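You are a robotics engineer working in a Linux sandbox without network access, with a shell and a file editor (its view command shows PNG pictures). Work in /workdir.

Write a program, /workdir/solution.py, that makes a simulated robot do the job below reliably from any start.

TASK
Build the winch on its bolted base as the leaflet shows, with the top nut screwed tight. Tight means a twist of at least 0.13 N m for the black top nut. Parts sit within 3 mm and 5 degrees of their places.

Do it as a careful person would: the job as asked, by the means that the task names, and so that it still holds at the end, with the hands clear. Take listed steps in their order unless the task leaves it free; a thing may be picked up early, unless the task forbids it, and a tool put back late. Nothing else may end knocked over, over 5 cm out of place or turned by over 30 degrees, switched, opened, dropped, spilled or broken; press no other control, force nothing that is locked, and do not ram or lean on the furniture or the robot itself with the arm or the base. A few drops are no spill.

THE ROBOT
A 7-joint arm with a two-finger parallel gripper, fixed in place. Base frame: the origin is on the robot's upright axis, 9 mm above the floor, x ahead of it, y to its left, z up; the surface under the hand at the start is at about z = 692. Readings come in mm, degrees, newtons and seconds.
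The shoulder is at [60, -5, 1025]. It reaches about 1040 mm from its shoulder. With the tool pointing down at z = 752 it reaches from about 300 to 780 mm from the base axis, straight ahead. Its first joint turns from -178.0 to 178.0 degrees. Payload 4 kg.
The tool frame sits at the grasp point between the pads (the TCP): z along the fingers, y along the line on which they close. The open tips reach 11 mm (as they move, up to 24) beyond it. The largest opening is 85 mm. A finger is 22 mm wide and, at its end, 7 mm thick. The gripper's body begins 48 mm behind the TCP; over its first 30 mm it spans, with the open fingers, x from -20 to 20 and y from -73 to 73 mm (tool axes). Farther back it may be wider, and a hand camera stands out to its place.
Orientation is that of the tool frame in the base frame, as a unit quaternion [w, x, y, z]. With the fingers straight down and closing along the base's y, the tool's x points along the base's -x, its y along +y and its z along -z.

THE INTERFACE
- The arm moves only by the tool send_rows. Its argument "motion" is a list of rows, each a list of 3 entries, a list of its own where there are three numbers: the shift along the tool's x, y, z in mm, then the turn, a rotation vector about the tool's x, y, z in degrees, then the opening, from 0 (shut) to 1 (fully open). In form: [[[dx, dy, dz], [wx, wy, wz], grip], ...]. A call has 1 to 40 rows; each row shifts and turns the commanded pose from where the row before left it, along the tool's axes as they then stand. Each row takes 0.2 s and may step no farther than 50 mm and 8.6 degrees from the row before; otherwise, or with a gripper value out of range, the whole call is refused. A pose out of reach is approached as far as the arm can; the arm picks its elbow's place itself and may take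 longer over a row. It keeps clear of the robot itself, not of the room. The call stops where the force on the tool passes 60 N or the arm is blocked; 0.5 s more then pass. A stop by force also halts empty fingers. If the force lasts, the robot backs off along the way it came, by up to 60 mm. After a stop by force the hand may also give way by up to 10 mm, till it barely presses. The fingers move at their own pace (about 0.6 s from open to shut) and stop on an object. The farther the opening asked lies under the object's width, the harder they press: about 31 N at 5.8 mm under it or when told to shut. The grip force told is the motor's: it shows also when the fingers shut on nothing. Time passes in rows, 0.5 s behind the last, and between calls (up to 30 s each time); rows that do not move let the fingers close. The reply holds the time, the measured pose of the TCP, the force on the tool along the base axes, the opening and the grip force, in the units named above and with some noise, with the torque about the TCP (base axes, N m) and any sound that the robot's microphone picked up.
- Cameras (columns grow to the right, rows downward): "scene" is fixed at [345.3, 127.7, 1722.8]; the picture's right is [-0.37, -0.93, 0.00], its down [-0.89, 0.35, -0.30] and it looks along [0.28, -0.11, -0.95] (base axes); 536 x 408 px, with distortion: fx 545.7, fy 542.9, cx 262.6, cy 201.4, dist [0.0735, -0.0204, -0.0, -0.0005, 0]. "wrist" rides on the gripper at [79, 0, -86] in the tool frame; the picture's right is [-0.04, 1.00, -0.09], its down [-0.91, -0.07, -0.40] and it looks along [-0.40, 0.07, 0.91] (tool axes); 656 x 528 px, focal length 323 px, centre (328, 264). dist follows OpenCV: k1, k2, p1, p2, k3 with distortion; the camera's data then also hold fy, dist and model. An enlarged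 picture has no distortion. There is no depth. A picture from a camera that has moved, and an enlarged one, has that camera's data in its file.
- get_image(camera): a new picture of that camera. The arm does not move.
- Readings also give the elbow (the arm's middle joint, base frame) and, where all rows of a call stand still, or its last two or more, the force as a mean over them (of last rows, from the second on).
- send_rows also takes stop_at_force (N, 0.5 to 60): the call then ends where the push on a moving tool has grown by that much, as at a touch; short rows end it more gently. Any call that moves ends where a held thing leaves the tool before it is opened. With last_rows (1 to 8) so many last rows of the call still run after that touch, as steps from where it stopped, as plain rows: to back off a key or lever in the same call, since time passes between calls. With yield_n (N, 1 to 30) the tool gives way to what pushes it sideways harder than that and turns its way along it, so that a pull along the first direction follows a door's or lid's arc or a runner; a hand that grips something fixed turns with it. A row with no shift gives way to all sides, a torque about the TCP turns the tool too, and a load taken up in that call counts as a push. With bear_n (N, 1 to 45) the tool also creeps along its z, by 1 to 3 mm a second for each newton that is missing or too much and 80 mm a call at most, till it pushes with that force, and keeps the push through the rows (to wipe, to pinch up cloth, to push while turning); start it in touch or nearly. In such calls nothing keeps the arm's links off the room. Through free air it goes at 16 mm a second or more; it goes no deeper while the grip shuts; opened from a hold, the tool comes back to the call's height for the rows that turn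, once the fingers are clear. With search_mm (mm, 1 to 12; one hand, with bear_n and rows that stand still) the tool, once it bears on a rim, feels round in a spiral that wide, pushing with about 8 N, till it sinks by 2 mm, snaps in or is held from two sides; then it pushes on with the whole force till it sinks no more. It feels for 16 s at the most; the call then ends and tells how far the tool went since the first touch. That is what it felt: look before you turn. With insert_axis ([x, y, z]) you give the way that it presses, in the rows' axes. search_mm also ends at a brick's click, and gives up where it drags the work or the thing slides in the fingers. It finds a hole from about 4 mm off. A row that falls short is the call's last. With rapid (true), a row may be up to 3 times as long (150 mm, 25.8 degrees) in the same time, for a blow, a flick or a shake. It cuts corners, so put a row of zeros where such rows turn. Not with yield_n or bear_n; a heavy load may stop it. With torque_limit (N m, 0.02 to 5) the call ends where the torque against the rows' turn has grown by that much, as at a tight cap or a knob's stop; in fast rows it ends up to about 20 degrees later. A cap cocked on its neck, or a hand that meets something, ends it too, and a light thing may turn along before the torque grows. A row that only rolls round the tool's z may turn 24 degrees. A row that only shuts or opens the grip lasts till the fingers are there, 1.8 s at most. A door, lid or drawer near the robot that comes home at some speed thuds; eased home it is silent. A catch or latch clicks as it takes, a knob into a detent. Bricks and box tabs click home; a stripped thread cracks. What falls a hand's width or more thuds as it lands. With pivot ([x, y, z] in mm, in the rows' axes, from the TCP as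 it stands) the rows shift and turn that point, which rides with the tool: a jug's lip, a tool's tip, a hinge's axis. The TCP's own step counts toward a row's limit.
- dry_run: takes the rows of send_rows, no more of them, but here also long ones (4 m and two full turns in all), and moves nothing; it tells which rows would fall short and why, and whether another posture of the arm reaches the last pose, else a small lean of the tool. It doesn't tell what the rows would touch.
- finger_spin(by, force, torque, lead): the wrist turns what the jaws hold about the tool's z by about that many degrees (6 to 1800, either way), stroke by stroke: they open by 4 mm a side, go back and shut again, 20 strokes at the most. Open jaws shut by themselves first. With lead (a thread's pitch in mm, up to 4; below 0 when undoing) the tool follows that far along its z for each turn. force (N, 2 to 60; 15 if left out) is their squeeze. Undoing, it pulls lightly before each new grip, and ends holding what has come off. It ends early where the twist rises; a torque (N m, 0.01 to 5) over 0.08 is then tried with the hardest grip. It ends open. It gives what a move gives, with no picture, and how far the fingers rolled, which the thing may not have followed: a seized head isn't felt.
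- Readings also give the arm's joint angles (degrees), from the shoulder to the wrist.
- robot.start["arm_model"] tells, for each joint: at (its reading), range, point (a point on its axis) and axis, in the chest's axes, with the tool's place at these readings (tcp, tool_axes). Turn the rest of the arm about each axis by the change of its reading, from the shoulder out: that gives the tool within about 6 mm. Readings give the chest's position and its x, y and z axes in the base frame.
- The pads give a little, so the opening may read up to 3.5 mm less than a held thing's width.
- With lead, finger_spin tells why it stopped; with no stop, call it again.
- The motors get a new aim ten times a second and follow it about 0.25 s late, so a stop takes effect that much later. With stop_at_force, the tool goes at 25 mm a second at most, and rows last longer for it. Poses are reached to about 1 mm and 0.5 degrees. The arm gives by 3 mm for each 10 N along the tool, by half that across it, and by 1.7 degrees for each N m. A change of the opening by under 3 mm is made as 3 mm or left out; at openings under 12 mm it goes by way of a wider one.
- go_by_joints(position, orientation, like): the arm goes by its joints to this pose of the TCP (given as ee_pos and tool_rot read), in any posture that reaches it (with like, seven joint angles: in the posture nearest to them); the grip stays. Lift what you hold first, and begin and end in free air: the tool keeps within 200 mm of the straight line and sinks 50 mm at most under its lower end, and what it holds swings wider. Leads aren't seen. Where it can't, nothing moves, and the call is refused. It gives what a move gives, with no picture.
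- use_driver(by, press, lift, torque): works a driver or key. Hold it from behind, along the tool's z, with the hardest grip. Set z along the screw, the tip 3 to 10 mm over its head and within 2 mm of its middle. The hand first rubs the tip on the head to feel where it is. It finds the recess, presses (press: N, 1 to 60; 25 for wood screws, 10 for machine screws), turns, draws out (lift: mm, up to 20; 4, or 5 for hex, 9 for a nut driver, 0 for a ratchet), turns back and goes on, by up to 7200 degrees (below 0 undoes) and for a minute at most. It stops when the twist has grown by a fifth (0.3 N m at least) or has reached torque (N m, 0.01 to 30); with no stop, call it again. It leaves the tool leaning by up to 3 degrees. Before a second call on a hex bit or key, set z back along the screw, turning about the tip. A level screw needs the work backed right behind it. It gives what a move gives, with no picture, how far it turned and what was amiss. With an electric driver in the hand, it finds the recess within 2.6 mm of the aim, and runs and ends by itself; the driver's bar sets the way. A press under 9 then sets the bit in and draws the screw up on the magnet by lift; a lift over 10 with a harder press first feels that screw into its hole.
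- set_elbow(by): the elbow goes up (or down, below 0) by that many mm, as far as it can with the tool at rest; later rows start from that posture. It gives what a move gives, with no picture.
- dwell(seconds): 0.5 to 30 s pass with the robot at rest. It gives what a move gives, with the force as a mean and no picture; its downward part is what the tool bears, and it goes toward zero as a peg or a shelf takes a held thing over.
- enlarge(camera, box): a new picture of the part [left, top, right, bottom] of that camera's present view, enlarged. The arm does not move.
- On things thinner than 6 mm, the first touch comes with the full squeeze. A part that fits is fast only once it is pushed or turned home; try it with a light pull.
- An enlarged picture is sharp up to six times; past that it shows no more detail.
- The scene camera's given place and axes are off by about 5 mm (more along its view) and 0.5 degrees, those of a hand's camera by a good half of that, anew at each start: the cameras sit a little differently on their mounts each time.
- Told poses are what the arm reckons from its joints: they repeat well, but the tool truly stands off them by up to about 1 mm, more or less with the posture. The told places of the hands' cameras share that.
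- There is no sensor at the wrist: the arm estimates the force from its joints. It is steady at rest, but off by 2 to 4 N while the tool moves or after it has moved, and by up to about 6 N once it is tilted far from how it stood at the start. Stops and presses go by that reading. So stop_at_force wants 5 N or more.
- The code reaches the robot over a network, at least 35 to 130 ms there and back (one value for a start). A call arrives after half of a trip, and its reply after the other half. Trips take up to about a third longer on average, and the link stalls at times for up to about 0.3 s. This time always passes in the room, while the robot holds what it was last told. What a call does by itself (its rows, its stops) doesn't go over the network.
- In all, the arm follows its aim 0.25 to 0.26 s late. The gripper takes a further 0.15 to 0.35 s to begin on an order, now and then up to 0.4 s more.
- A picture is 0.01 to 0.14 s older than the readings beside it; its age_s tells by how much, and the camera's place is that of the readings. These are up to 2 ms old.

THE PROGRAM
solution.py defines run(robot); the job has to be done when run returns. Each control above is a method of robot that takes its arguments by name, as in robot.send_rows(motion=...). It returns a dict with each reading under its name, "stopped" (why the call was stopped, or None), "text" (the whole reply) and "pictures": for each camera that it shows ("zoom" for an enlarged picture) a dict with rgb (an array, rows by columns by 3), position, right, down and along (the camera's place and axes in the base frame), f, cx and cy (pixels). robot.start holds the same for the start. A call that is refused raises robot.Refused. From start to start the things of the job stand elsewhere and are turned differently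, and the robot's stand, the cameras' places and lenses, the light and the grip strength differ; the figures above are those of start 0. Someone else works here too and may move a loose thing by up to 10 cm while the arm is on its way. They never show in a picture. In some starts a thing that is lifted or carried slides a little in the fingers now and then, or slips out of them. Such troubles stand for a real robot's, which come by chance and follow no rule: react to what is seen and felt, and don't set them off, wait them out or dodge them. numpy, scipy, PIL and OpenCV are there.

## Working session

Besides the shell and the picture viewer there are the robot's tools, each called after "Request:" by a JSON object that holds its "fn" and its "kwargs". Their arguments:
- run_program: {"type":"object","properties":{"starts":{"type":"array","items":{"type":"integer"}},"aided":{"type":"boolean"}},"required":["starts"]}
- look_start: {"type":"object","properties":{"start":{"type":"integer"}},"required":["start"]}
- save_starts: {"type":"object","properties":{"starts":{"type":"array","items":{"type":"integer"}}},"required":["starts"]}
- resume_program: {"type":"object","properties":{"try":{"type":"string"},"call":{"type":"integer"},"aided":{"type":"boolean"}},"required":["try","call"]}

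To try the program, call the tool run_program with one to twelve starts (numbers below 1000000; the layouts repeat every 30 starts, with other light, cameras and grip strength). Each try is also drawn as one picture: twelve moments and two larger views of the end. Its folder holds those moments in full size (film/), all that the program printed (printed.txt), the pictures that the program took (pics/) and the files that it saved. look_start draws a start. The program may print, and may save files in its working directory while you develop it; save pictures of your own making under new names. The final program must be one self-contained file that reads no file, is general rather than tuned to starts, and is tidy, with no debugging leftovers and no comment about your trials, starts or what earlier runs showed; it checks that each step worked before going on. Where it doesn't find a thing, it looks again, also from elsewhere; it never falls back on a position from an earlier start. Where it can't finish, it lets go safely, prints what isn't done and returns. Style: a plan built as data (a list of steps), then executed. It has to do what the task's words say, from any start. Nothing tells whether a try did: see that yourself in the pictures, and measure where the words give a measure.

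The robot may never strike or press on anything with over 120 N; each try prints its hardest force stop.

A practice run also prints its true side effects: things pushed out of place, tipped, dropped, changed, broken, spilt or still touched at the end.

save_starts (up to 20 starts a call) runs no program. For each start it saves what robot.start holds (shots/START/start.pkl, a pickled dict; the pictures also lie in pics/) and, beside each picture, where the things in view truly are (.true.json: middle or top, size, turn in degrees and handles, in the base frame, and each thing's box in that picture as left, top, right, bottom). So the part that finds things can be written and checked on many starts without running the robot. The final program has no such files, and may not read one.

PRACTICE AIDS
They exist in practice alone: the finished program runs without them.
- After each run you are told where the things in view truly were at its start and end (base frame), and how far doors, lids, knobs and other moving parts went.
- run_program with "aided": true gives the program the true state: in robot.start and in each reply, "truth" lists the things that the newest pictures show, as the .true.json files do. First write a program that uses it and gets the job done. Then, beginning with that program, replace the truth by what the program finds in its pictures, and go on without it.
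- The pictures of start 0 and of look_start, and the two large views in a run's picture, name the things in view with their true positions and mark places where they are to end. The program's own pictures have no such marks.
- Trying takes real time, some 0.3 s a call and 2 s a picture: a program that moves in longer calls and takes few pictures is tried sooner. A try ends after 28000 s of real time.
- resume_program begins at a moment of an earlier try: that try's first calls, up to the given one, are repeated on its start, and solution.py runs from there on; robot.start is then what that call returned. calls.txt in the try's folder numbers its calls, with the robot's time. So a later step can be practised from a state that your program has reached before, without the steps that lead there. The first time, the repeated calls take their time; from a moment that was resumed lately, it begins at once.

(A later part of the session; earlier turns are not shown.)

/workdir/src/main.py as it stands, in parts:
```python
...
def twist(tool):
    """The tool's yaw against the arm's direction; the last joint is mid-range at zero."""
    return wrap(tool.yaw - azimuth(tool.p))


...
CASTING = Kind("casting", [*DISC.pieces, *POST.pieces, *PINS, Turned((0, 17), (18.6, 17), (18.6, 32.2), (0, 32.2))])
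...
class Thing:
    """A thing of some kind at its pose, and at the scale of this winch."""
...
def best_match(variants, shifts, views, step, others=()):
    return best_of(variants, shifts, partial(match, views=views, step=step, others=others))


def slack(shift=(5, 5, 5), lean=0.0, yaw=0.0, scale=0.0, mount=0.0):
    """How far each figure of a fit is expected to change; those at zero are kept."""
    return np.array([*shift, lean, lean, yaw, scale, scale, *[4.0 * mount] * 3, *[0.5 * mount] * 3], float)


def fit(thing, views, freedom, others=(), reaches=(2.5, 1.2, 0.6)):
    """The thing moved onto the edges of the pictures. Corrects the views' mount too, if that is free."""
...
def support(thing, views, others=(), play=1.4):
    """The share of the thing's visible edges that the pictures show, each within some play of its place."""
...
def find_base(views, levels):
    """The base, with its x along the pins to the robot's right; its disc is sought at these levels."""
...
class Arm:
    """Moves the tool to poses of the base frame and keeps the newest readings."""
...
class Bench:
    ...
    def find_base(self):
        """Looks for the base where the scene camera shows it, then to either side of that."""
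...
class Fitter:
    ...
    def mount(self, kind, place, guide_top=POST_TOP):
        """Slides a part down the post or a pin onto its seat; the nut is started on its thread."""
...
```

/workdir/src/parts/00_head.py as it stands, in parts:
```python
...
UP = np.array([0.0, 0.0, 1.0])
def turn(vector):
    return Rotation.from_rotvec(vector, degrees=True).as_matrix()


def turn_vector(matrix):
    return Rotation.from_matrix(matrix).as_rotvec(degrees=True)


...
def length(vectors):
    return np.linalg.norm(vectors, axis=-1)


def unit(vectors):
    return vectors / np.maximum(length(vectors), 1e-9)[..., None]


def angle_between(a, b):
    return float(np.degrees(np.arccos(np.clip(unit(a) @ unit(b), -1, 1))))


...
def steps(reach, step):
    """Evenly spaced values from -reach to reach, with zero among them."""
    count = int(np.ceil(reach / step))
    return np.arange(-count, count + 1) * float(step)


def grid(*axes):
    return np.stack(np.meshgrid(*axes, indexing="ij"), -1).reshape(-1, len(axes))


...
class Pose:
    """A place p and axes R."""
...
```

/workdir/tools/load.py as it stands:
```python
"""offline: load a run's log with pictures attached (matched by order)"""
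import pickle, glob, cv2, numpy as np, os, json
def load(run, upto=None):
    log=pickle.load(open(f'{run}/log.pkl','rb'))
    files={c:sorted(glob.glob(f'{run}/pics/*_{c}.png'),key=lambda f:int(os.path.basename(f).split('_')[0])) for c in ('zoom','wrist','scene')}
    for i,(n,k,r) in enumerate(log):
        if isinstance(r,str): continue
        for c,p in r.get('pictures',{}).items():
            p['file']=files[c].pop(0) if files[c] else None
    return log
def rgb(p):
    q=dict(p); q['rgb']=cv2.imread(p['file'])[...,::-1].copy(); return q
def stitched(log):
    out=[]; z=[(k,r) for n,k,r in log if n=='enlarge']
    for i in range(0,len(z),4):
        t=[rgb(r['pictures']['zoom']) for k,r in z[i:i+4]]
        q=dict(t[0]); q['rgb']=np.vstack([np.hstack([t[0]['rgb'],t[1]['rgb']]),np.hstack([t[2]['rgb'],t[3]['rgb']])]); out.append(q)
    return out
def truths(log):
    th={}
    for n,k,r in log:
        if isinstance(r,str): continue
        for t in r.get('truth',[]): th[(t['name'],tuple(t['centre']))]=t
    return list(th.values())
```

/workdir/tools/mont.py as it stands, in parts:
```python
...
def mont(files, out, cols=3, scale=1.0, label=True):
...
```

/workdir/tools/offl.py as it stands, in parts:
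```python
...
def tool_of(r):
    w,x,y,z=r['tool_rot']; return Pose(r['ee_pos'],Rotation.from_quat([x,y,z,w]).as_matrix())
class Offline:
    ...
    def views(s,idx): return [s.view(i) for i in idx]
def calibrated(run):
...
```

Request:
{"fn": "run_program", "kwargs": {"starts": [0,2]}}

```text
start 0: the program ran to its end; ended at 1095 s after 798 calls; force stops 0; side effects: none; picture: runs/014_start0/film.png
truly, at the start (base frame, mm): brass gear middle [678.0, -92.0, 697.0], turned -173.0 degrees; brass gear middle [524.0, 159.0, 697.0], turned -1.0 degrees; white thrust washer middle [554.0, -142.0, 712.0], turned -91.0 degrees; roller bearing middle [726.0, -67.0, 699.0], turned 82.0 degrees; roller bearing middle [561.0, 388.0, 699.0], turned 167.0 degrees; blue spacer middle [765.0, 294.0, 696.0], turned -45.0 degrees; winch drum middle [689.0, 142.0, 720.0], turned 3.0 degrees; black lower jaw middle [536.0, 312.0, 699.0], turned 111.0 degrees; red stripper ring middle [384.0, -223.0, 696.0], turned 85.0 degrees; silver upper jaw middle [643.0, -289.0, 697.0], turned 12.0 degrees; feeder arm middle [506.0, -19.0, 705.0], turned -142.0 degrees; winch spindle middle [360.0, -159.0, 730.0], turned -106.0 degrees; black top nut middle [466.0, 241.0, 698.0], turned -80.0 degrees; wooden parts holder middle [534.0, -218.0, 711.0], turned -105.0 degrees
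truly, at the end (base frame, mm): winch drum middle [587.0, -23.0, 741.0], turned -11.0 degrees; black lower jaw middle [587.0, -23.0, 776.0], turned 79.0 degrees; silver upper jaw middle [586.0, -23.0, 788.0], turned 43.0 degrees; feeder arm middle [584.0, -35.0, 788.0], turned -101.0 degrees; winch spindle middle [586.0, -22.0, 788.0], turned -75.0 degrees; black top nut middle [586.0, -22.0, 808.0], turned -31.0 degrees; wooden parts holder middle [534.0, -218.0, 711.0], turned -105.0 degrees; winch leaflet middle [881.0, -90.0, 823.0], turned -99.0 degrees
                                                                                                                                                                                                                                                                                                                                                                                                                                                                                                                                                                                                                                                                                                                                                                                                                                                                                                                                                                                                                                                                                                                                                                                                                                                                                                                                                                                                                                                                                                                                                                                                                                                                                                                                                                                                                                                                                                       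                                                                                                                                                                                                                                                                                                                                                                                                                                                                                                                                                                                                                                                                      
real 800 s, cpu 67 s

start 2: the program ran to its end; ended at 1123 s after 823 calls; force stops 0; side effects: none; picture: runs/014_start2/film.png
truly, at the start (base frame, mm): brass gear middle [440.0, 399.0, 753.0], turned -67.0 degrees; brass gear middle [469.0, 201.0, 753.0], turned 110.0 degrees; white thrust washer middle [543.0, -50.0, 769.0], turned 109.0 degrees; roller bearing middle [553.0, 245.0, 755.0], turned -17.0 degrees; roller bearing middle [431.0, 322.0, 755.0], turned -9.0 degrees; blue spacer middle [433.0, 254.0, 752.0], turned 158.0 degrees; winch drum middle [669.0, 415.0, 777.0], turned 179.0 degrees; black lower jaw middle [718.0, 269.0, 755.0], turned 156.0 degrees; red stripper ring middle [723.0, 121.0, 752.0], turned 9.0 degrees; silver upper jaw middle [727.0, -15.0, 753.0], turned 178.0 degrees; feeder arm middle [734.0, 145.0, 752.0], turned -120.0 degrees; winch spindle middle [692.0, -53.0, 788.0], turned 99.0 degrees; black top nut middle [338.0, 38.0, 754.0], turned 65.0 degrees; wooden parts holder middle [582.0, -115.0, 768.0], turned -59.0 degrees
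truly, at the end (base frame, mm): winch drum middle [607.0, 131.0, 798.0], turned 164.0 degrees; black lower jaw middle [607.0, 132.0, 835.0], turned 160.0 degrees; silver upper jaw middle [606.0, 132.0, 847.0], turned 178.0 degrees; feeder arm middle [607.0, 120.0, 847.0], turned -85.0 degrees; winch spindle middle [607.0, 132.0, 847.0], turned 115.0 degrees; black top nut middle [606.0, 132.0, 868.0], turned -119.0 degrees; wooden parts holder middle [582.0, -115.0, 768.0], turned -59.0 degrees; winch leaflet middle [884.0, 151.0, 873.0], turned -86.0 degrees
                                                                                                                                                                                                                                                                                                                                                                                                                                                                                                                                                                                                                                                                                                                                                                                                                                                                                                                                                                                                                                                                                                                                                                                                                                                                                                                                                                                                                                                                                                                                                                                                                                                                                                                                                                                                                                                                                                      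                                                                                                                                                                                                                                                                                                                                                                                                                                                                                                                                                                                                                                                                       
real 768 s, cpu 70 s
```

```bash
cd /workdir; cp -r src /workdir/tmp/src_014; cut -c1-150 runs/014_start0/printed.txt | grep -v 'out of reach' | sed 's/  */ /g' | head -230
```

```text
 #0 === step 0 find the base and the parts attempt 0
 #44 base [585.5 -22.6 689.9] [1.006 1.006 1.005]
 #44 stock 11 missing ['red stripper ring', 'winch spindle']
 #81 stock 13 missing []
 #81 === step 1 put a gear on the left pin attempt 0
 #88 inspect brass gear [678. -92.1 2.2] lean 0.1 support 0.98
 #88 park feeder arm
 #95 inspect feeder arm [515.7 -10.9 20.4] lean 0.8 support 0.77
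 #95 pick feeder arm cost 0.3 tilt -0 twist 40 spare 14
 #105 before [-0.05 -0.23 0. ] support 0.92
 #110 held steady [-0.5 0.23 0.06] [ 0. -0. -1.] 0.78
 #110 held slid [-1.11 0.28 -0.74] [ 0.5 0.6 -0.7] 0.81
 #113 held steady [-0.93 -0.14 -0.56] [ 0.3 -0. 1. ] 0.74
 #113 held slid [-0.61 -0.14 -0.27] [ 0.6 -0.4 0.8] 0.75
 #121 lower [-1. 1.1 0.7] [-1.8 -2. 5.8] gap -0.3 
 #130 inspect brass gear [677.8 -92. 1.7] lean 0.1 support 0.98
 #130 pick brass gear cost 1.5 tilt -12 twist -7 spare 14
 #140 before [ 0.08 -0.12 0. ] support 0.99
 #145 held steady [-0.25 0.32 -0.19] [-0. -0. -0.] 0.98
 #145 held slid [-0.49 0.37 -0.36] [ 0.3 0.2 -0.1] 0.99
 #148 held steady [-0.08 -0.35 -0.18] [-0. 0. -0.1] 0.96
 #148 held slid [-0.34 -0.3 -0.35] [ 0.3 0.2 -0.2] 0.96
 #155 lower [-0.7 1. 0.9] [-2.2 -2.4 4.2] gap -0.2 
 #163 guide support 0.91
 #163 seat [-0.6 0.7 1.7] lean 0.4 yaw -12.2
 #163 === step 2 put a gear on the right pin attempt 0
 #170 inspect brass gear [523.1 159.7 1.6] lean 0.1 support 0.98
 #170 pick brass gear cost 1.1 tilt 12 twist 2 spare 14
 #180 before [ 0.06 -0.12 0. ] support 0.91
 #185 held steady [-0.25 0.2 -0.4 ] [0. 0. 0.1] 0.87
 #185 held slid [-0.48 0.28 -0.71] [ 0.4 0.6 -0.1] 0.88
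 #188 held steady [-0.01 0.1 -0.34] [-0. 0. -3.2] 0.60
 #188 held slid [-0.35 0.23 -0.85] [ 0.7 0.5 -3.4] 0.62
 #196 lower [-0.4 1.6 0.7] [-1.3 0.5 5.8] gap -0.2 
 #204 guide support 0.81
 #204 seat [-0.3 0.5 1.3] lean 0.1 yaw 10.3
 #204 === step 3 put on the thrust washer attempt 0
 #211 inspect white thrust washer [ 553.4 -141.9 20.3] lean 1.4 support 0.83
 #211 pick white thrust washer cost 1.8 tilt 35 twist 1 spare 14
 #220 before [-0.36 -0.07 0. ] support 0.81
 #225 held steady [ 0.01 0.07 -1.27] [ 0. -0. -0.] 0.82
 #225 held slid [ 0.18 -0. -1.66] [ 2.9 10.4 -0.2] 0.91
 #228 held steady [-0.05 0.38 1.15] [0. 0. 0.] 0.91
 #228 held slid [-0.07 0.41 1.4 ] [-2.1 1.2 -0. ] 0.95
 #236 lower [-0.4 2.3 77.9] [ 1.1 1.1 -0.4] gap -1.9 stopped in row 7: the force on the tool 
 #237 lower [-0.3 2.4 77.5] [ 1.5 0.8 -3. ] gap -1.9 stopped in row 3: the force on the tool 
 #241 held steady [0.14 0.16 0.37] [-0. -0. -0.] 0.96
 #241 held slid [0.18 0.16 0.23] [-1. -0.2 0. ] 0.96
 #249 lower [0.5 1.9 4.2] [2.5 3.1 2.1] gap -1.9 stopped in row 31: the force on the tool
 #250 lower [0.6 1.8 3.9] [2.2 2.9 1.6] gap -1.9 stopped in row 2: the force on the tool 
 #254 held steady [-0.29 -0.11 -0.02] [-0. -0. 0.] 0.91
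 #254 held slid [-0.24 -0.18 -0.7 ] [ 1. -3.8 -0. ] 0.91
 #262 lower [ 0.2 -0.3 3.2] [-1. 1. 1.2] gap -1.9 stopped in row 31: the force on the tool
 #263 lower [ 0.3 -0.3 3.2] [-3.2 0.9 1.9] gap -1.9 stopped in row 2: the force on the tool 
 #267 held steady [ 0.07 -0.03 0.09] [ 0. -0. -0.] 0.87
 #267 held slid [ 0.07 -0.1 -0.47] [ 2.6 -6.9 0.3] 0.89
 #275 lower [ 0.7 -3.2 3.3] [1.1 2. 1.4] gap -1.9 stopped in row 31: the force on the tool
 #276 lower [ 0.7 -3.2 3.3] [1.2 1.3 0.8] gap -1.9 stopped in row 2: the force on the tool 
 #280 held steady [ 0.14 -0.08 -0.14] [ 0. 0. -0.] 0.87
 #280 held slid [ 0.16 -0.16 -0.81] [ 2.4 -5.8 -0. ] 0.89
 #288 lower [ 1.9 -3.5 3.5] [ 0.2 -0.1 1.6] gap -1.9 stopped in row 31: the force on the tool
 #289 lower [ 2.1 -3.7 2.9] [-2.4 -0.3 10.1] gap -1.9 
 #297 guide support 0.90
 #297 seat [-0.1 0.3 1.9] lean 0.1 yaw -0.0
 #297 === step 4 put on the lower bearing attempt 0
 #304 inspect roller bearing [560.7 387.9 1.4] lean 0.1 support 0.85
 #304 pick roller bearing cost 1.2 tilt 35 twist 7 spare 14
 #314 before [ 0.16 -0.31 0. ] support 0.88
 #319 held steady [ 0.1 0.16 -1.28] [-0. -0. 0.] 0.93
 #319 held slid [ 0.02 0.17 -1.76] [-0. 0.5 -0. ] 0.98
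 #322 held steady [-0.45 0.1 -0.2 ] [-0. 0. 0.] 0.95
 #322 held slid [-0.48 0.07 -0.37] [-0.4 0.1 -0. ] 0.97
 #330 lower [ 1.7 -3.9 0.5] [-0.1 -0.3 0.7] gap -0.1 
 #338 guide support 0.87
 #338 seat [-0.3 0.7 1.5] lean 0.9 yaw -0.0
 #338 === step 5 put on the spacer attempt 0
 #346 inspect blue spacer [764.6 294.5 1.6] lean 0.1 support 0.95
 #346 pick blue spacer cost 1.2 tilt 35 twist 7 spare 14
 #356 before [0.22 0.15 0. ] support 0.89
 #361 held steady [ 0.14 0.29 -0.53] [-0. -0. 0.] 0.98
 #361 held slid [ 0.14 0.27 -0.58] [-0.2 -0.1 0. ] 0.99
 #364 held steady [-0.56 0.01 -0.29] [-0. 0. -0.] 0.97
 #364 held slid [-0.69 0.01 -0.54] [ 0.1 1.4 -0. ] 0.99
 #372 lower [0.7 0.2 1. ] [-4.1 1.1 5.6] gap -1.0 
 #380 guide support 0.83
 #380 seat [0.7 0.9 1.2] lean 2.9 yaw -0.0
 #380 === step 6 put on the upper bearing attempt 0
 #387 inspect roller bearing [725.6 -66.5 1.7] lean 0.2 support 0.81
 #387 pick roller bearing cost 0.5 tilt 25 twist 6 spare 14
 #396 before [0.3 0.16 0. ] support 0.69
 #401 held steady [-0.9 0.2 -1.39] [0. 0. 0.] 0.94
 #401 held slid [-1.02 0.18 -1.8 ] [-0.3 -0. 0. ] 0.96
 #404 held steady [ 0.35 0.04 -0.21] [ 0. -0. -0.] 0.86
 #404 held slid [ 0.22 0.04 -0.44] [-0.1 0.5 -0. ] 0.87
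 #412 lower [ 0.8 -0.2 -0.2] [1.7 0.3 1.7] gap -0.8 
 #420 guide support 0.88
 #420 seat [ 0.6 -0.2 1.2] lean 1.7 yaw -0.0
 #420 === step 7 put on the drum attempt 0
 #427 inspect winch drum [688.9 142. 1.7] lean 0.4 support 0.60
 #427 pick winch drum cost 0.0 tilt 0 twist 2 spare 14
 #432 before [-0.33 -0.03 0. ] support 0.61
 #437 held steady [ 0.1 0.03 -0.14] [-0. 0. -0.] 0.55
 #437 held slid [ 0.15 0.26 -0.25] [ 0.3 -0.2 0. ] 0.58
 #440 held steady [0.03 0.1 0. ] [-0. -0. -0.] 0.59
 #440 held slid [-0.1 0.41 -0.09] [ 0.4 0.1 -0. ] 0.64
 #448 lower [ 1.7 -0.4 1.5] [-0.3 -1.3 -0.4] gap -1.6 
 #456 guide support 0.83
 #456 seat [-0.2 1.2 0.3] lean 0.1 yaw 0.0
 #456 === step 8 put on the lower jaw attempt 0
 #463 inspect black lower jaw [535.1 311.4 1.5] lean 0.2 support 0.87
 #463 pick black lower jaw cost 0.0 tilt 0 twist -3 spare 14
 #473 before [0.03 0.09 0. ] support 0.75
 #478 held steady [-0.51 0.23 -0.65] [-0. 0. -0.] 0.59
 #478 held slid [-0.6 0.24 -0.76] [ 0.1 0.1 -0. ] 0.60
 #481 held steady [-0.25 -0.26 0.09] [-0. 0. 0.] 0.79
 #481 held slid [-0.27 -0.26 0.06] [-0. 0. -0.] 0.79
 #489 lower [ 0.8 -0.2 0.1] [ 1.4 -0.5 -1.2] gap -1.3 
 #497 guide support 0.67
 #497 seat [-0.4 0.7 0.4] lean 0.7 yaw 0.0
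 #497 === step 9 put on the stripper ring attempt 0
 #504 inspect red stripper ring [ 383.8 -222.2 1.6] lean 1.2 support 0.66
 #504 pick red stripper ring cost 0.0 tilt -0 twist 4 spare 14
 #514 before [-0.03 -0.05 0. ] support 0.79
 #519 held steady [-0.29 0.28 -0.57] [-0. 0. 0.] 0.69
 #519 held slid [-0.64 0.3 -0.98] [ 0.1 0.5 -0. ] 0.70
 #522 held steady [ 0.17 -0.19 1.23] [-0. 0. 0.] 0.68
 #522 held slid [-0.23 -0.17 0.61] [ 0. 1. -0.] 0.71
 #530 lower [ 1.2 -0.3 2. ] [ 1.4 -0.4 2.2] gap -0.5 
 #538 guide support 0.79
 #538 seat [-0. 0.5 1.5] lean 1.3 yaw -0.0
 #538 === step 10 put on the upper jaw attempt 0
 #545 inspect silver upper jaw [ 642.9 -288.8 1. ] lean 0.5 support 0.83
 #545 pick silver upper jaw cost 0.0 tilt -0 twist -4 spare 14
 #555 before [-0.32 0.2 0. ] support 0.80
 #560 held steady [-0.19 0.39 0.5 ] [-0. -0. 0.] 0.69
 #560 held slid [-0.01 0.39 0.67] [-0. -0.6 0. ] 0.69
 #563 held steady [ 0.26 0.02 -0.08] [-0. -0. 0.] 0.71
 #563 held slid [ 0.4 0.01 -0. ] [-0. -0.6 0. ] 0.70
 #571 lower [0.5 0.3 1.2] [ 1.3 -0.5 -0.2] gap -0.3 
 #579 guide support 0.80
 #579 seat [-0.1 -0. 0.5] lean 0.2 yaw 0.0
 #579 === step 11 put on the feeder arm attempt 0
 #586 inspect feeder arm [419.1 110. 8. ] lean 17.9 support 0.73
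 #586 pick feeder arm cost 1.0 tilt -17 twist -19 spare 14
 #595 before [-0.06 0.1 -0. ] support 0.77
 #600 held steady [-1.54 -0.45 -0.25] [0.4 0.1 1.3] 0.62
 #600 held slid [-1.57 -0.37 -0.37] [ 1.3 -0.5 0.8] 0.61
 #603 held steady [ 0.69 0.28 -0.14] [-0. 0. 0.1] 0.70
 #603 held slid [0.75 0.41 0.05] [1.1 0.2 0.3] 0.70
 #611 lower [1.2 0.1 2. ] [ 0. -0.3 -0.9] gap -1.2 
 #619 guide support 0.82
 #619 seat [-0.9 -0.1 0.6] lean 0.7 yaw -0.1
 #619 === step 12 start the top nut attempt 0
 #626 inspect black top nut [465.8 241.6 1.8] lean 1.0 support 0.85
 #626 pick black top nut cost 0.0 tilt 0 twist -1 spare 14
 #636 before [-0.35 -0.13 0. ] support 0.86
 #641 held steady [-0.11 0.11 -0.77] [-0. 0. 0.] 0.86
 #641 held slid [ 0.19 0.14 -0.45] [ 0.4 -1.1 0. ] 0.86
 #644 held steady [-0.03 -0.06 -0.07] [ 0. -0. 0.] 0.93
 #644 held slid [ 0.17 -0.04 0.12] [ 0.1 -0.4 0. ] 0.94
 #652 lower [0.5 0.2 1.9] [ 1.4 -0.3 -2.2] gap -0.3 
 #654 screw 105 z 147.2 [ 1.9 -1.4 -0.8] 
 #662 guide support 0.77
 #662 seat [-0.7 0.6 1.4] lean 1.3 yaw 0.0
 #662 === step 13 screw the top nut tight attempt 0
 #673 screw 200 z 141.4 [-3.6 -4.5 -0.9] 
 #684 screw 200 z 141.1 [-8.8 -0.5 2.2] 
 #695 screw 200 z 140.8 [-6.5 -4.3 0. ] 
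 #706 screw 200 z 141.4 [ 3.2 0.9 -0.4] 
 #717 screw 200 z 137.3 [ 2.5 1.4 -1.8] 
 #728 screw 200 z 136.2 [ 2.8 3. -0.4] 
 #739 screw 60 z 135.6 [ 0.5 -1.9 -1.3] stopped in row 14: the torque grew by th
 #750 screw 2 z 136.6 [ 0.9 0.5 -0.4] stopped in row 3: the torque grew by the
 #757 guide support 0.85
 #757 seat [-0.5 0.6 1.5] lean 1.7 yaw -0.0
 #757 === step 14 put in the spindle attempt 0
 #764 inspect winch spindle [ 359.4 -157.6 2.5] lean 0.4 support 0.79
 #764 pick winch spindle cost 0.0 tilt -0 twist -2 spare 14
 #771 before [ 0.36 -0.61 0. ] support 0.69
 #776 held steady [-0.38 0.23 -1.15] [ 0. 0. -0.] 0.70
 #776 held slid [-1.65 0.64 -1.95] [ 0.4 0.5 -0. ] 0.84
 #779 held steady [ 1.15 0.04 -1.4 ] [-0. -0. 0.] 0.71
 #779 held slid [ 1.09 -0.17 -2.38] [-0.3 -0.6 -0. ] 0.84
 #787 lower [ 0.5 -0.5 -0.1] [ 0.7 -0.3 2.4] gap -0.9 
 #796 guide support 0.98
 #796 seat [-0.6 -0. 0.9] lean 0.2 yaw 0.0
 #796 === step 15 take the hand clear attempt 0
The winch is built and its top nut is tight.
 
real 800 s, cpu 67 s 
```

View /workdir/runs/014_start0/film.png

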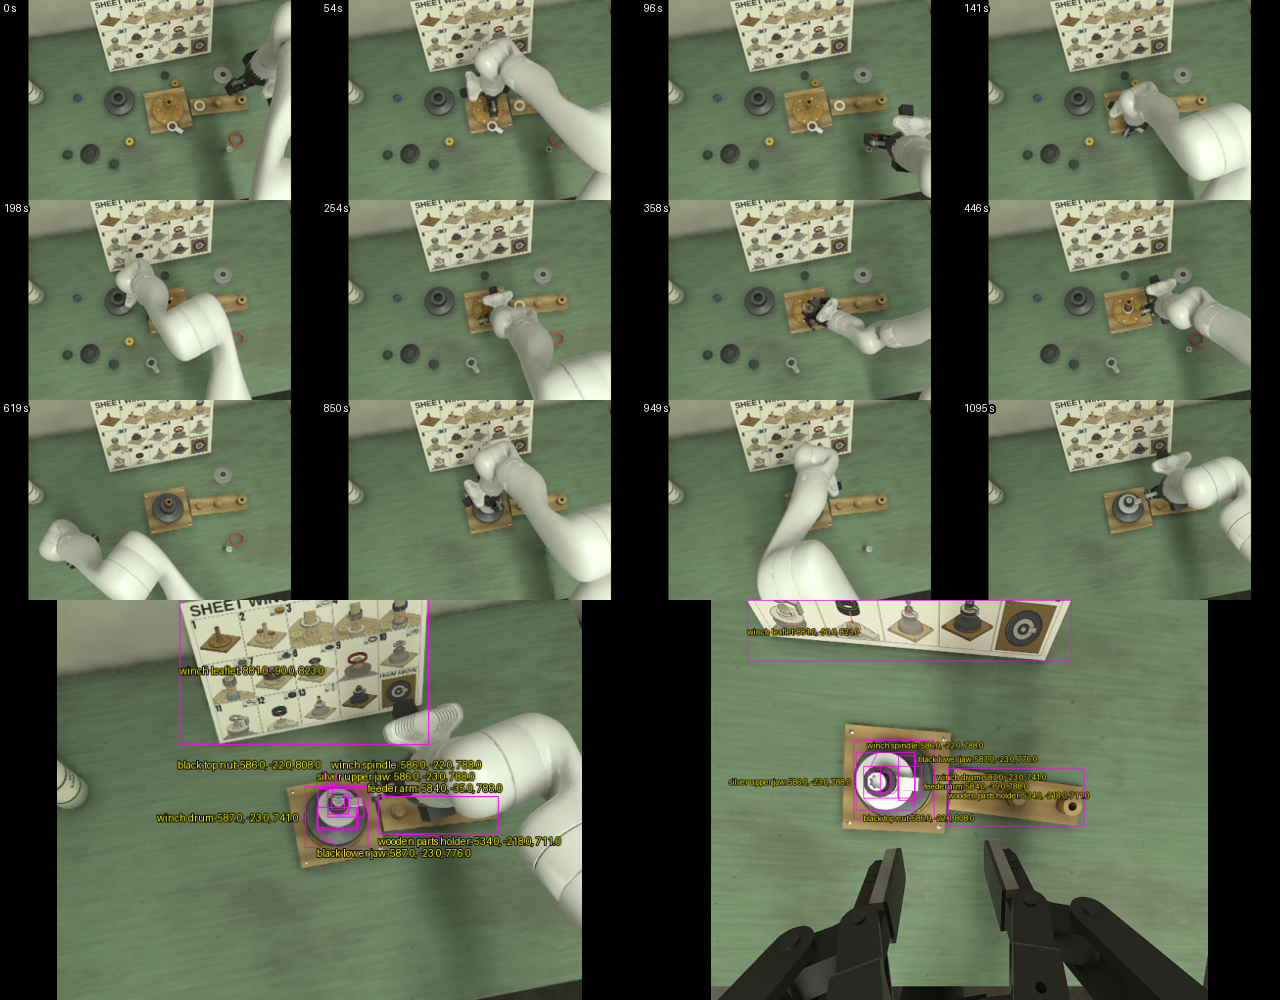

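```bash
cd /workdir && cat > tools/calls.py <<'E'
import sys; sys.path[:0]=['/workdir/tools']
from offl import *
log=pickle.load(open(f'/workdir/runs/{sys.argv[1]}/log.pkl','rb')); a,b=int(sys.argv[2]),int(sys.argv[3]); aim=tool_of(log[0][2])
np.set_printoptions(precision=1)
for i,(n,k,r) in enumerate(log[:b+1]):
    if isinstance(r,str) or n in('enlarge','get_image','start'): continue
    t=tool_of(r); s=aim
    if n=='send_rows':
        for d,w,g in k['motion']: aim=aim@Pose(d,turn(w))
        if r['stopped'] and "row's line" in r['stopped']: l=unit(aim.p-s.p); aim=Pose(s.p+l*(l@(t.p-s.p)),s.R)
        elif r['stopped']: aim=t
    elif n=='go_by_joints': w,x,y,z=k['orientation']; aim=Pose(k['position'],Rotation.from_quat([x,y,z,w]).as_matrix())
    if i>=a and (len(sys.argv)<5 or n!='send_rows'): print(i,n[:5],len(k.get('motion',[])) or round(k.get('by',0)),t.p,'miss',t.p-aim.p,turn_vector(t.R@aim.R.T),'q',np.int32(r['joint angles']),'F',r['contact_force'],r['finger_gap'],'REACH' if 'out of reach' in r['text'] else '',(r['stopped'] or '')[:int(__import__('os').environ.get('W',20))])
    if n=='set_elbow' or length(t.p-aim.p)>8 or length(turn_vector(t.R@aim.R.T))>3: aim=t
E
python3 tools/calls.py 014_start0 0 330 x | sed 's/  */ /g'; python3 tools/calls.py 014_start0 211 262 | sed 's/  */ /g'
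```

```text
3 go_by 0 [ 459.8 0.5 1042.6] miss [-0.2 0.2 0.1] [ 0. -0.1 -0. ] q [-1 13 -1 92 0 74 0] F [0.6, -1.1, 0.2] 85.1 
212 send_ 1 [ 486.3 -194.8 806.7] miss [-0.4 1.1 -0.2] [-0.1 0. 0.1] q [-28 32 -2 119 -11 10 21] F [0.9, -0.9, -1.7] 57.3 
213 send_ 7 [ 546.1 -138.9 753.9] miss [-0.6 1.2 -1. ] [-0.1 -0.1 0.1] q [-23 46 -9 129 -8 -30 12] F [0.4, -0.5, -1.5] 57.3 
214 send_ 1 [ 546.1 -139. 754.1] miss [-0.6 1.1 -0.8] [-0.1 -0.1 0.1] q [-23 46 -9 129 -8 -30 12] F [0.3, -0.5, -1.5] 57.3 
215 send_ 2 [ 546.1 -139. 754. ] miss [-0.6 1.1 -0.9] [-0.1 -0.1 0.1] q [-23 46 -9 129 -8 -30 12] F [0.4, -0.6, -1.5] 57.3 
216 send_ 1 [ 545.8 -139.9 755. ] miss [-1.5 1. -0.6] [-0.1 -0.1 0.1] q [-23 45 -9 129 -8 -30 12] F [0.5, 0.5, -2.0] 57.3 
217 send_ 2 [ 545.8 -139.7 754.9] miss [-1.5 1.2 -0.7] [-0.1 -0.1 0.1] q [-23 45 -9 129 -8 -30 12] F [0.4, 0.5, -2.1] 57.3 
218 send_ 1 [ 546.8 -140.1 754.9] miss [-1.2 1.2 -0.7] [-0.1 -0.1 0.1] q [-23 45 -9 129 -8 -30 12] F [0.0, 0.6, -1.5] 57.3 
219 send_ 2 [ 546.8 -140.1 754.9] miss [-1.2 1.2 -0.7] [-0.1 -0.1 0.1] q [-23 45 -9 129 -8 -30 12] F [0.1, 0.8, -1.6] 57.3 
221 send_ 7 [ 546.7 -140.4 730.8] miss [-1. 0.9 -0.8] [-0.1 -0.1 0.1] q [-23 50 -9 128 -7 -33 12] F [0.1, -1.5, 1.0] 57.3 
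222 send_ 1 [ 546.5 -140.3 730.7] miss [-1.2 1. -0.9] [-0.1 -0.1 0.1] q [-23 50 -9 128 -7 -33 12] F [0.0, -1.3, 1.0] 41.9 
223 send_ 4 [ 546.8 -140.1 750.9] miss [-0.9 1.2 -0.7] [-0.1 -0.1 0.1] q [-23 46 -8 129 -7 -30 12] F [0.1, -1.8, -1.5] 41.6 
224 send_ 2 [ 546.9 -140.2 750.9] miss [-0.8 1.1 -0.7] [-0.1 -0.1 0.1] q [-23 46 -8 129 -7 -30 12] F [0.1, -1.7, -1.5] 41.6 
226 send_ 13 [573.4 -23.2 835.4] miss [-1.3 1.2 -1.6] [-0.2 0. -0. ] q [-29 39 -21 132 13 -31 19] F [0.5, -0.1, 0.5] 41.6 
227 send_ 2 [573.8 -23.2 836. ] miss [-0.9 1.2 -1. ] [-0.2 0. -0. ] q [-29 39 -21 132 13 -31 19] F [0.6, -0.2, 0.4] 41.6 
229 send_ 1 [573.8 -23. 829.9] miss [-1. 1.8 -0.9] [-0.3 -0. 0.1] q [-28 40 -21 132 13 -32 19] F [0.9, -0.1, 0.6] 41.6 
230 send_ 2 [573.7 -23.1 829.9] miss [-1.1 1.7 -0.9] [-0.2 0. -0. ] q [-28 40 -21 132 13 -32 19] F [1.0, -0.3, 0.5] 41.6 
231 send_ 1 [574.6 -24.8 831. ] miss [-1.2 1.3 -0.6] [-0.2 0.1 0.1] q [-29 40 -21 132 13 -32 19] F [0.0, -0.2, -1.0] 41.6 
232 send_ 2 [574.6 -24.6 831. ] miss [-1.2 1.5 -0.6] [-0.2 -0.1 -0. ] q [-29 40 -21 132 13 -32 19] F [0.0, -0.3, -1.2] 41.6 
233 send_ 1 [574.6 -24.6 831. ] miss [-1.4 1.7 -0.5] [-0.2 -0.1 -0. ] q [-29 40 -21 132 13 -32 19] F [0.0, -0.3, -1.1] 41.6 
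234 send_ 2 [574.6 -24.6 831. ] miss [-1.4 1.7 -0.5] [-0.2 -0.1 -0. ] q [-29 40 -21 132 13 -32 19] F [0.0, -0.3, -1.0] 41.6 
235 send_ 1 [575.6 -25.1 830. ] miss [-0.5 1.3 -1.3] [-0.2 -0.1 -0. ] q [-29 40 -21 132 14 -32 19] F [0.1, -0.4, -1.0] 41.6 
236 send_ 31 [575.7 -24.1 819.5] miss [-0.4 2.3 0. ] [-0.2 -0.1 -0. ] q [-28 42 -20 132 13 -34 20] F [1.1, 1.1, -0.4] 41.6 stopped in row 7: th
237 send_ 27 [575.8 -24. 819.1] miss [-0.3 2.4 0. ] [-0.2 0. -0. ] q [-28 42 -20 132 13 -34 20] F [1.5, 0.8, -3.0] 41.6 stopped in row 3: th
238 send_ 4 [574.3 -23.6 836.4] miss [-0.5 1.2 0.6] [-0.2 0. -0. ] q [-29 39 -21 132 14 -31 19] F [0.0, 1.2, -1.2] 41.6 
239 send_ 7 [574.5 -26.1 835.6] miss [-1.3 1.4 -0.2] [ 0.1 -0. -0. ] q [-47 45 -35 125 38 -17 17] F [2.1, -0.4, 0.9] 41.6 
240 send_ 2 [574.8 -26.2 836. ] miss [-1. 1.3 0.2] [ 0. 0.1 -0.1] q [-47 44 -35 125 38 -17 17] F [2.4, -0.1, 0.9] 41.6 
242 send_ 1 [575. -26.1 830.4] miss [-0.7 1.6 -0.1] [ 0.1 -0. -0. ] q [-46 45 -35 125 38 -18 18] F [2.1, -1.0, 0.9] 41.6 
243 send_ 2 [575. -26.3 830.7] miss [-0.7 1.4 0.2] [ 0. 0.1 -0.1] q [-46 45 -35 125 38 -18 18] F [2.3, -1.2, 0.9] 41.6 
244 send_ 1 [575.9 -28. 831.1] miss [-0.4 0.8 0.8] [ 0.1 -0. -0.2] q [-47 45 -35 125 38 -18 18] F [1.4, -0.6, 0.3] 41.6 
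245 send_ 2 [575.8 -27.8 831.1] miss [-0.5 1. 0.8] [ 0. 0.1 -0.1] q [-47 45 -35 125 38 -18 18] F [1.3, -0.5, 0.2] 41.6 
246 send_ 1 [575.9 -27.5 829.8] miss [-0.4 1.2 0. ] [ 0. 0.1 -0.1] q [-47 45 -35 125 38 -18 18] F [1.7, -0.3, 0.5] 41.6 
247 send_ 2 [575.9 -27.6 830. ] miss [-0.4 1.1 0.2] [ 0. 0.1 -0.1] q [-47 45 -35 125 38 -18 18] F [1.7, -0.5, 0.6] 41.6 
248 send_ 1 [575.9 -27.6 830. ] miss [-0.3 1.2 -0.1] [ 0. 0.1 -0.1] q [-47 45 -35 125 38 -18 18] F [1.6, -0.5, 0.5] 41.6 
249 send_ 31 [576.7 -26.9 745.4] miss [0.5 1.9 0. ] [ 0.1 -0. -0. ] q [-39 57 -24 124 35 -30 26] F [2.5, 3.1, 2.1] 41.6 stopped in row 31: t
250 send_ 2 [576.8 -27. 745.1] miss [0.6 1.8 0. ] [ 0.1 -0. -0. ] q [-39 57 -24 124 35 -30 26] F [2.2, 2.9, 1.6] 41.6 stopped in row 2: th
251 send_ 19 [575.2 -28.3 835. ] miss [-0.5 -0.6 -0.5] [ 0.1 0.1 -0.2] q [-47 45 -35 125 39 -17 17] F [0.7, 0.6, -1.8] 41.6 
252 send_ 5 [575.3 -28.6 835.2] miss [-0.4 -0.9 -0.3] [ 0.1 -0. -0.2] q [-47 45 -36 125 39 -17 17] F [1.4, 0.6, 1.5] 41.6 
253 send_ 2 [575.2 -28.6 835.4] miss [-0.5 -0.9 -0.1] [ 0. 0.1 -0.1] q [-47 45 -36 125 39 -17 17] F [1.5, 0.4, 1.3] 41.6 
255 send_ 1 [575.6 -27.8 829.8] miss [-0.3 -0.4 -0.7] [ 0.1 -0. -0. ] q [-47 45 -34 125 39 -18 17] F [0.1, -0.8, 2.1] 41.6 
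256 send_ 2 [575.6 -28. 830. ] miss [-0.3 -0.6 -0.5] [ 0. 0.1 -0.1] q [-47 45 -34 125 39 -18 17] F [0.2, -0.8, 2.1] 41.6 
257 send_ 1 [575.7 -27.9 831.2] miss [-0.5 -0.9 0.3] [ 0. 0.1 -0.1] q [-47 45 -35 125 39 -18 17] F [0.4, -0.7, 2.4] 41.6 
258 send_ 2 [575.7 -27.9 831. ] miss [-0.5 -0.9 0.1] [ 0. 0.1 -0.1] q [-47 45 -35 125 39 -18 17] F [0.5, -0.8, 2.3] 41.6 
259 send_ 1 [575.9 -27. 829.9] miss [-0.5 -0.4 -0.6] [ 0. 0.1 -0.1] q [-46 45 -34 125 39 -18 17] F [0.3, -1.2, 2.7] 41.6 
260 send_ 2 [576. -27.1 830.2] miss [-0.4 -0.5 -0.3] [ 0. 0.1 -0.1] q [-46 45 -34 125 39 -18 17] F [0.2, -1.2, 2.6] 41.6 
261 send_ 1 [575.9 -27.1 830.2] miss [-0.4 -0.2 -0.5] [ 0. 0.1 -0.1] q [-46 45 -34 125 39 -18 17] F [0.3, -1.2, 2.4] 41.6 
262 send_ 31 [576.5 -27.2 744.5] miss [ 0.2 -0.3 0. ] [ 0.1 0.1 -0. ] q [-39 57 -23 124 35 -31 26] F [-1.0, 1.0, 1.2] 41.6 stopped in row 31: t
```

```bash
cd /workdir && grep -h "base \[\|stock\|moved\|: " runs/014_start2/printed.txt | grep -v "lower\|screw" | cut -c1-120; cat > tmp/t16.py <<'E'
import sys; sys.path[:0]=['tools']
from offl import *
for run in sys.argv[1:]:
    o=Offline(run); vs=o.views(o.sharp[:5]); base=find_base(vs,o.log[0][2]['ee_pos'][2]-np.arange(200,430,4)); cv=o.views([i for i in o.close if i<80][:15] if run[:3]=='013' else [i for i in o.close if 'calibrate' in o.log[i][2].get('by',())]); c=Thing(CASTING,base.pose,base.scale)
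    show=lambda n,c:print(run,n,len(cv),c.pose.p,'%.4f %.4f'%tuple(c.scale[1:]),o.mount.p,turn_vector(o.mount.R),'%.3f'%support(c,cv,play=.3))
    show('rough',c)
    c=best_match([c], grid(steps(3, 1.5), steps(3, 1.5), steps(9, 1.5)), cv, 3)
    for k in range(2):
        c=fit(c, cv, slack(yaw=3, scale=0.03, mount=1), reaches=(5, 3, 1.5, 0.7, 0.4)); show('fit',c)
    print([(round(twist(v.tool)),round(angle_between(v.tool.R[:,2],-UP))) for v in cv])
E
export OMP_NUM_THREADS=1 OPENBLAS_NUM_THREADS=1; timeout 500 python3 tmp/t16.py 014_start0 013_start0 014_start2 013_start2
```

```text
  #62 base [606.3 131.8 746.9] [0.963 0.963 1.038]
  #62 stock 13 missing []
put a gear on the left pin: the brass gear has moved
  #120 stock 13 missing []
put on the spacer: the blue spacer isn't on its seat
014_start0 rough 5 [587.13 -22.82 692.19] 1.0048 0.9997 [ 2.12 -1.81  1.3 ] [ 0.25 -0.09  0.31] 0.507
014_start0 fit 5 [585.52 -22.59 689.91] 1.0065 1.0051 [ 1.65 -0.81  2.93] [ 0.22 -0.13  0.28] 0.863
014_start0 fit 5 [585.52 -22.59 689.92] 1.0064 1.0048 [ 1.64 -0.82  2.97] [ 0.22 -0.12  0.27] 0.864
[(-7, 15), (-7, 15), (-84, 20), (-84, 20), (80, 0)]
013_start0 rough 9 [585.92 -22.62 695.72] 1.0025 0.9975 [ 2.    0.11 -1.13] [ 0.31 -0.07  0.28] 0.707
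013_start0 fit 9 [585.49 -22.34 691.78] 1.0042 1.0022 [ 1.6  -0.41  1.93] [ 0.22 -0.06  0.18] 0.858
013_start0 fit 9 [585.49 -22.34 691.77] 1.0042 1.0022 [ 1.6  -0.41  1.94] [ 0.22 -0.06  0.18] 0.859
[(-7, 15), (-7, 15), (-83, 20), (-83, 20), (0, 18), (0, 18), (80, 0), (84, 20), (84, 20)]
014_start2 rough 13 [606.92 131.75 746.63] 0.9636 1.0341 [-0.37  0.75 -1.88] [-0.01 -0.39  0.05] 0.746
014_start2 fit 13 [606.27 131.77 746.95] 0.9631 1.0380 [-0.58  0.98 -2.32] [-0.07 -0.34  0.03] 0.913
014_start2 fit 13 [606.27 131.77 746.95] 0.9631 1.0379 [-0.58  0.98 -2.32] [-0.07 -0.34  0.03] 0.913
[(-6, 15), (-6, 15), (6, 15), (6, 15), (-83, 20), (-83, 20), (-80, 0), (0, 0), (80, 0), (84, 20), (84, 20), (0, 25), (0, 25)]
013_start2 rough 13 [607.12 132.12 744.33] 0.9646 1.0353 [-0.66  0.28 -0.07] [-0.   -0.36  0.01] 0.621
013_start2 fit 13 [606.27 131.78 747.  ] 0.9646 1.0411 [-0.62  1.25 -2.95] [-0.03 -0.37  0.03] 0.910
013_start2 fit 13 [606.27 131.78 747.01] 0.9646 1.0410 [-0.63  1.24 -2.96] [-0.03 -0.37  0.03] 0.910
[(-6, 15), (-6, 15), (6, 15), (6, 15), (-83, 20), (-83, 20), (-80, 0), (0, 0), (80, 0), (83, 20), (83, 20), (0, 25), (0, 25)]
```

```bash
cd /workdir && cut -c1-130 runs/014_start2/printed.txt | sed 's/  */ /g' > tmp/o1.txt; sed -n '4,14p' tmp/o1.txt; grep -n -A32 "step 5 put on the spacer attempt 0" tmp/o1.txt; grep "seat \[\|screw\|lower \[" tmp/o1.txt | tail -28
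```

```text
 #62 === step 1 put a gear on the left pin attempt 0
 #69 inspect brass gear [4.692e+02 2.007e+02 4.000e-01] lean 0.1 support 0.99
 #69 pick brass gear cost 1.5 tilt -12 twist -7 spare 14
 #74 before [-0.5 -0.33 0. ] support 0.00
put a gear on the left pin: the brass gear has moved
 #76 === step 1 put a gear on the left pin attempt 1
 #83 inspect brass gear [4.683e+02 2.030e+02 4.000e-01] lean 5.0 support 0.00
 #120 stock 13 missing []
 #127 inspect brass gear [440.3 398.7 1. ] lean 0.1 support 0.99
 #127 pick brass gear cost 1.6 tilt -12 twist 6 spare 14
 #134 before [0.38 0.36 0. ] support 1.00
55: #281 === step 5 put on the spacer attempt 0
56- #288 inspect blue spacer [4.333e+02 2.536e+02 1.000e-01] lean 0.7 support 0.99
57- #288 pick blue spacer cost 1.2 tilt 35 twist -4 spare 14
58- #298 before [0.09 0.14 0. ] support 0.99
59- #303 held steady [ 0.1 -0.14 0.38] [0. 0. 0.] 1.00
60- #303 held slid [ 0.07 -0.15 0.39] [-0.3 0.4 0. ] 0.99
61- #306 held steady [ 0.32 0.36 -0.03] [-0. 0. -0.] 0.99
62- #306 held slid [ 0.28 0.34 -0.07] [-0.3 0.5 0. ] 0.99
63- #313 lower [-1.4 0.8 0.5] [-1. 1.1 1.5] gap -0.3 
64- #322 guide support 0.85
65- #322 seat [-0.9 -0.2 -0.3] lean 5.1 yaw 0.0
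66-put on the spacer: the blue spacer isn't on its seat
67- #324 === step 5 put on the spacer attempt 1
68- #331 inspect blue spacer [605.9 132.1 52.1] lean 1.7 support 0.97
69- #331 pick blue spacer cost 1.5 tilt 35 twist -25 spare 14
70- #341 before [ 0.55 -0.04 0. ] support 0.94
71- #346 held steady [-0.35 -0.21 0.74] [0. 0. 0.] 0.42
72- #346 held slid [-0.96 0.43 12.82] [0.5 0.1 0. ] 0.44
73- #349 held steady [-0.31 0.54 0.18] [ 0. -0. 0.] 0.99
74- #349 held slid [-0.39 0.54 0.1 ] [-0.1 0.9 0. ] 0.99
75- #357 lower [-0.2 -0.1 -1.3] [ 0.2 2.6 -1.5] gap -0.5 
76- #365 guide support 0.84
77- #365 seat [-0.3 -0.4 -0.2] lean 1.8 yaw 0.0
78- #365 === step 6 put on the upper bearing attempt 0
79- #372 inspect roller bearing [ 5.529e+02 2.444e+02 -1.000e-01] lean 0.7 support 0.97
80- #372 pick roller bearing cost 0.8 tilt 25 twist 34 spare 14
81- #382 before [0.15 0.01 0. ] support 0.92
82- #387 held steady [-0.1 -0.23 -0.94] [0. 0. 0.] 0.95
83- #387 held slid [-0.07 -0.19 -1.05] [ 0. -0.5 0. ] 0.95
84- #390 held steady [0.39 0.04 0.21] [ 0. -0. 0.] 0.94
85- #390 held slid [0.4 0.05 0.27] [-0. 0.1 -0. ] 0.95
86- #398 lower [ 0.1 -0. -1.6] [0.1 1.7 0.3] gap -1.3 
87- #406 guide support 0.90
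 #365 seat [-0.3 -0.4 -0.2] lean 1.8 yaw 0.0
 #398 lower [ 0.1 -0. -1.6] [0.1 1.7 0.3] gap -1.3 
 #406 seat [0.1 0.2 0.3] lean 1.5 yaw -0.0
 #439 lower [2.1 1.3 0.6] [ 0.4 1.1 -1.4] gap -0.7 
 #447 seat [0.7 0.5 0.4] lean 0.1 yaw -0.0
 #480 lower [ 2.9 2.2 -0.3] [-2.3 0.9 4.3] gap -0.8 
 #488 seat [0.2 0.4 0. ] lean 0.2 yaw -0.0
 #528 lower [ 2.5 1.6 -1.3] [-0.3 -2.5 2.9] gap 0.1 
 #563 lower [3.2 1.9 1.4] [-0.6 -0.1 6.9] gap -0.6 
 #571 seat [0.2 0.5 0.4] lean 1.2 yaw -0.0
 #604 lower [ 2.6 2.1 -0. ] [-0.1 -1.3 5.7] gap 0.1 
 #612 seat [ 0.2 -0.1 0.3] lean 1.2 yaw -0.0
 #645 lower [ 2.5 1.9 -2. ] [-0.2 1. 0. ] gap -1.1 
 #653 seat [-0.4 -0. 0. ] lean 2.1 yaw 1.9
 #686 lower [1.9 1.9 0.5] [-0.6 -1.7 5.3] gap 0.1 
 #688 screw 105 z 146.8 [-5.8 -6.2 5.6] 
 #696 seat [0. 0. 0.4] lean 0.4 yaw 0.0
 #696 === step 13 screw the top nut tight attempt 0
 #707 screw 201 z 144.4 [-8.5 -4.7 1.2] 
 #718 screw 201 z 143.1 [-12.2 -6.7 3.3] 
 #729 screw 200 z 142.1 [-11.7 -7.2 1.6] 
 #740 screw 200 z 142.2 [-11. -5.9 6.6] 
 #751 screw 201 z 141.3 [-14.4 -5.2 5.1] 
 #762 screw 158 z 140.3 [ 0.5 -2.9 0.6] stopped in row 33: the torque grew by th
 #773 screw 1 z 140.9 [-1.2 -0.6 0.1] stopped in row 3: the torque grew by the
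 #780 seat [-0.1 0.1 0.3] lean 0.1 yaw 0.0
 #813 lower [ 0. -0.5 -0.3] [-1.5 1. 3.8] gap -0.4 
 #821 seat [-0.1 0.4 0.7] lean 0.1 yaw -0.0
```

```bash
cd /workdir
cat > tmp/t17.py <<'E'
import sys; sys.path[:0]=['tools']
from offl import *
ims=[]
for s,idx in ((3,(2,3)),(10,(1,3)),(0,(2,3))):
    o,vs,base=calibrated(f'013_start{s}')
    for i in idx:
        im=vs[i].rgb[...,::-1].copy(); m=im.copy(); m[vs[i].colours['table']]=(0,90,0); m[~vs[i].colours['table']]=(255,255,255); m[vs[i].fingers>0]=(0,0,120)
        ims+=[cv2.resize(x,(400,322),interpolation=cv2.INTER_AREA) for x in (im,m)]
mont(ims,'tmp/a.png',4); print('ok')
E
export OMP_NUM_THREADS=1 OPENBLAS_NUM_THREADS=1; timeout 400 python3 tmp/t17.py
```

```text
ok
```

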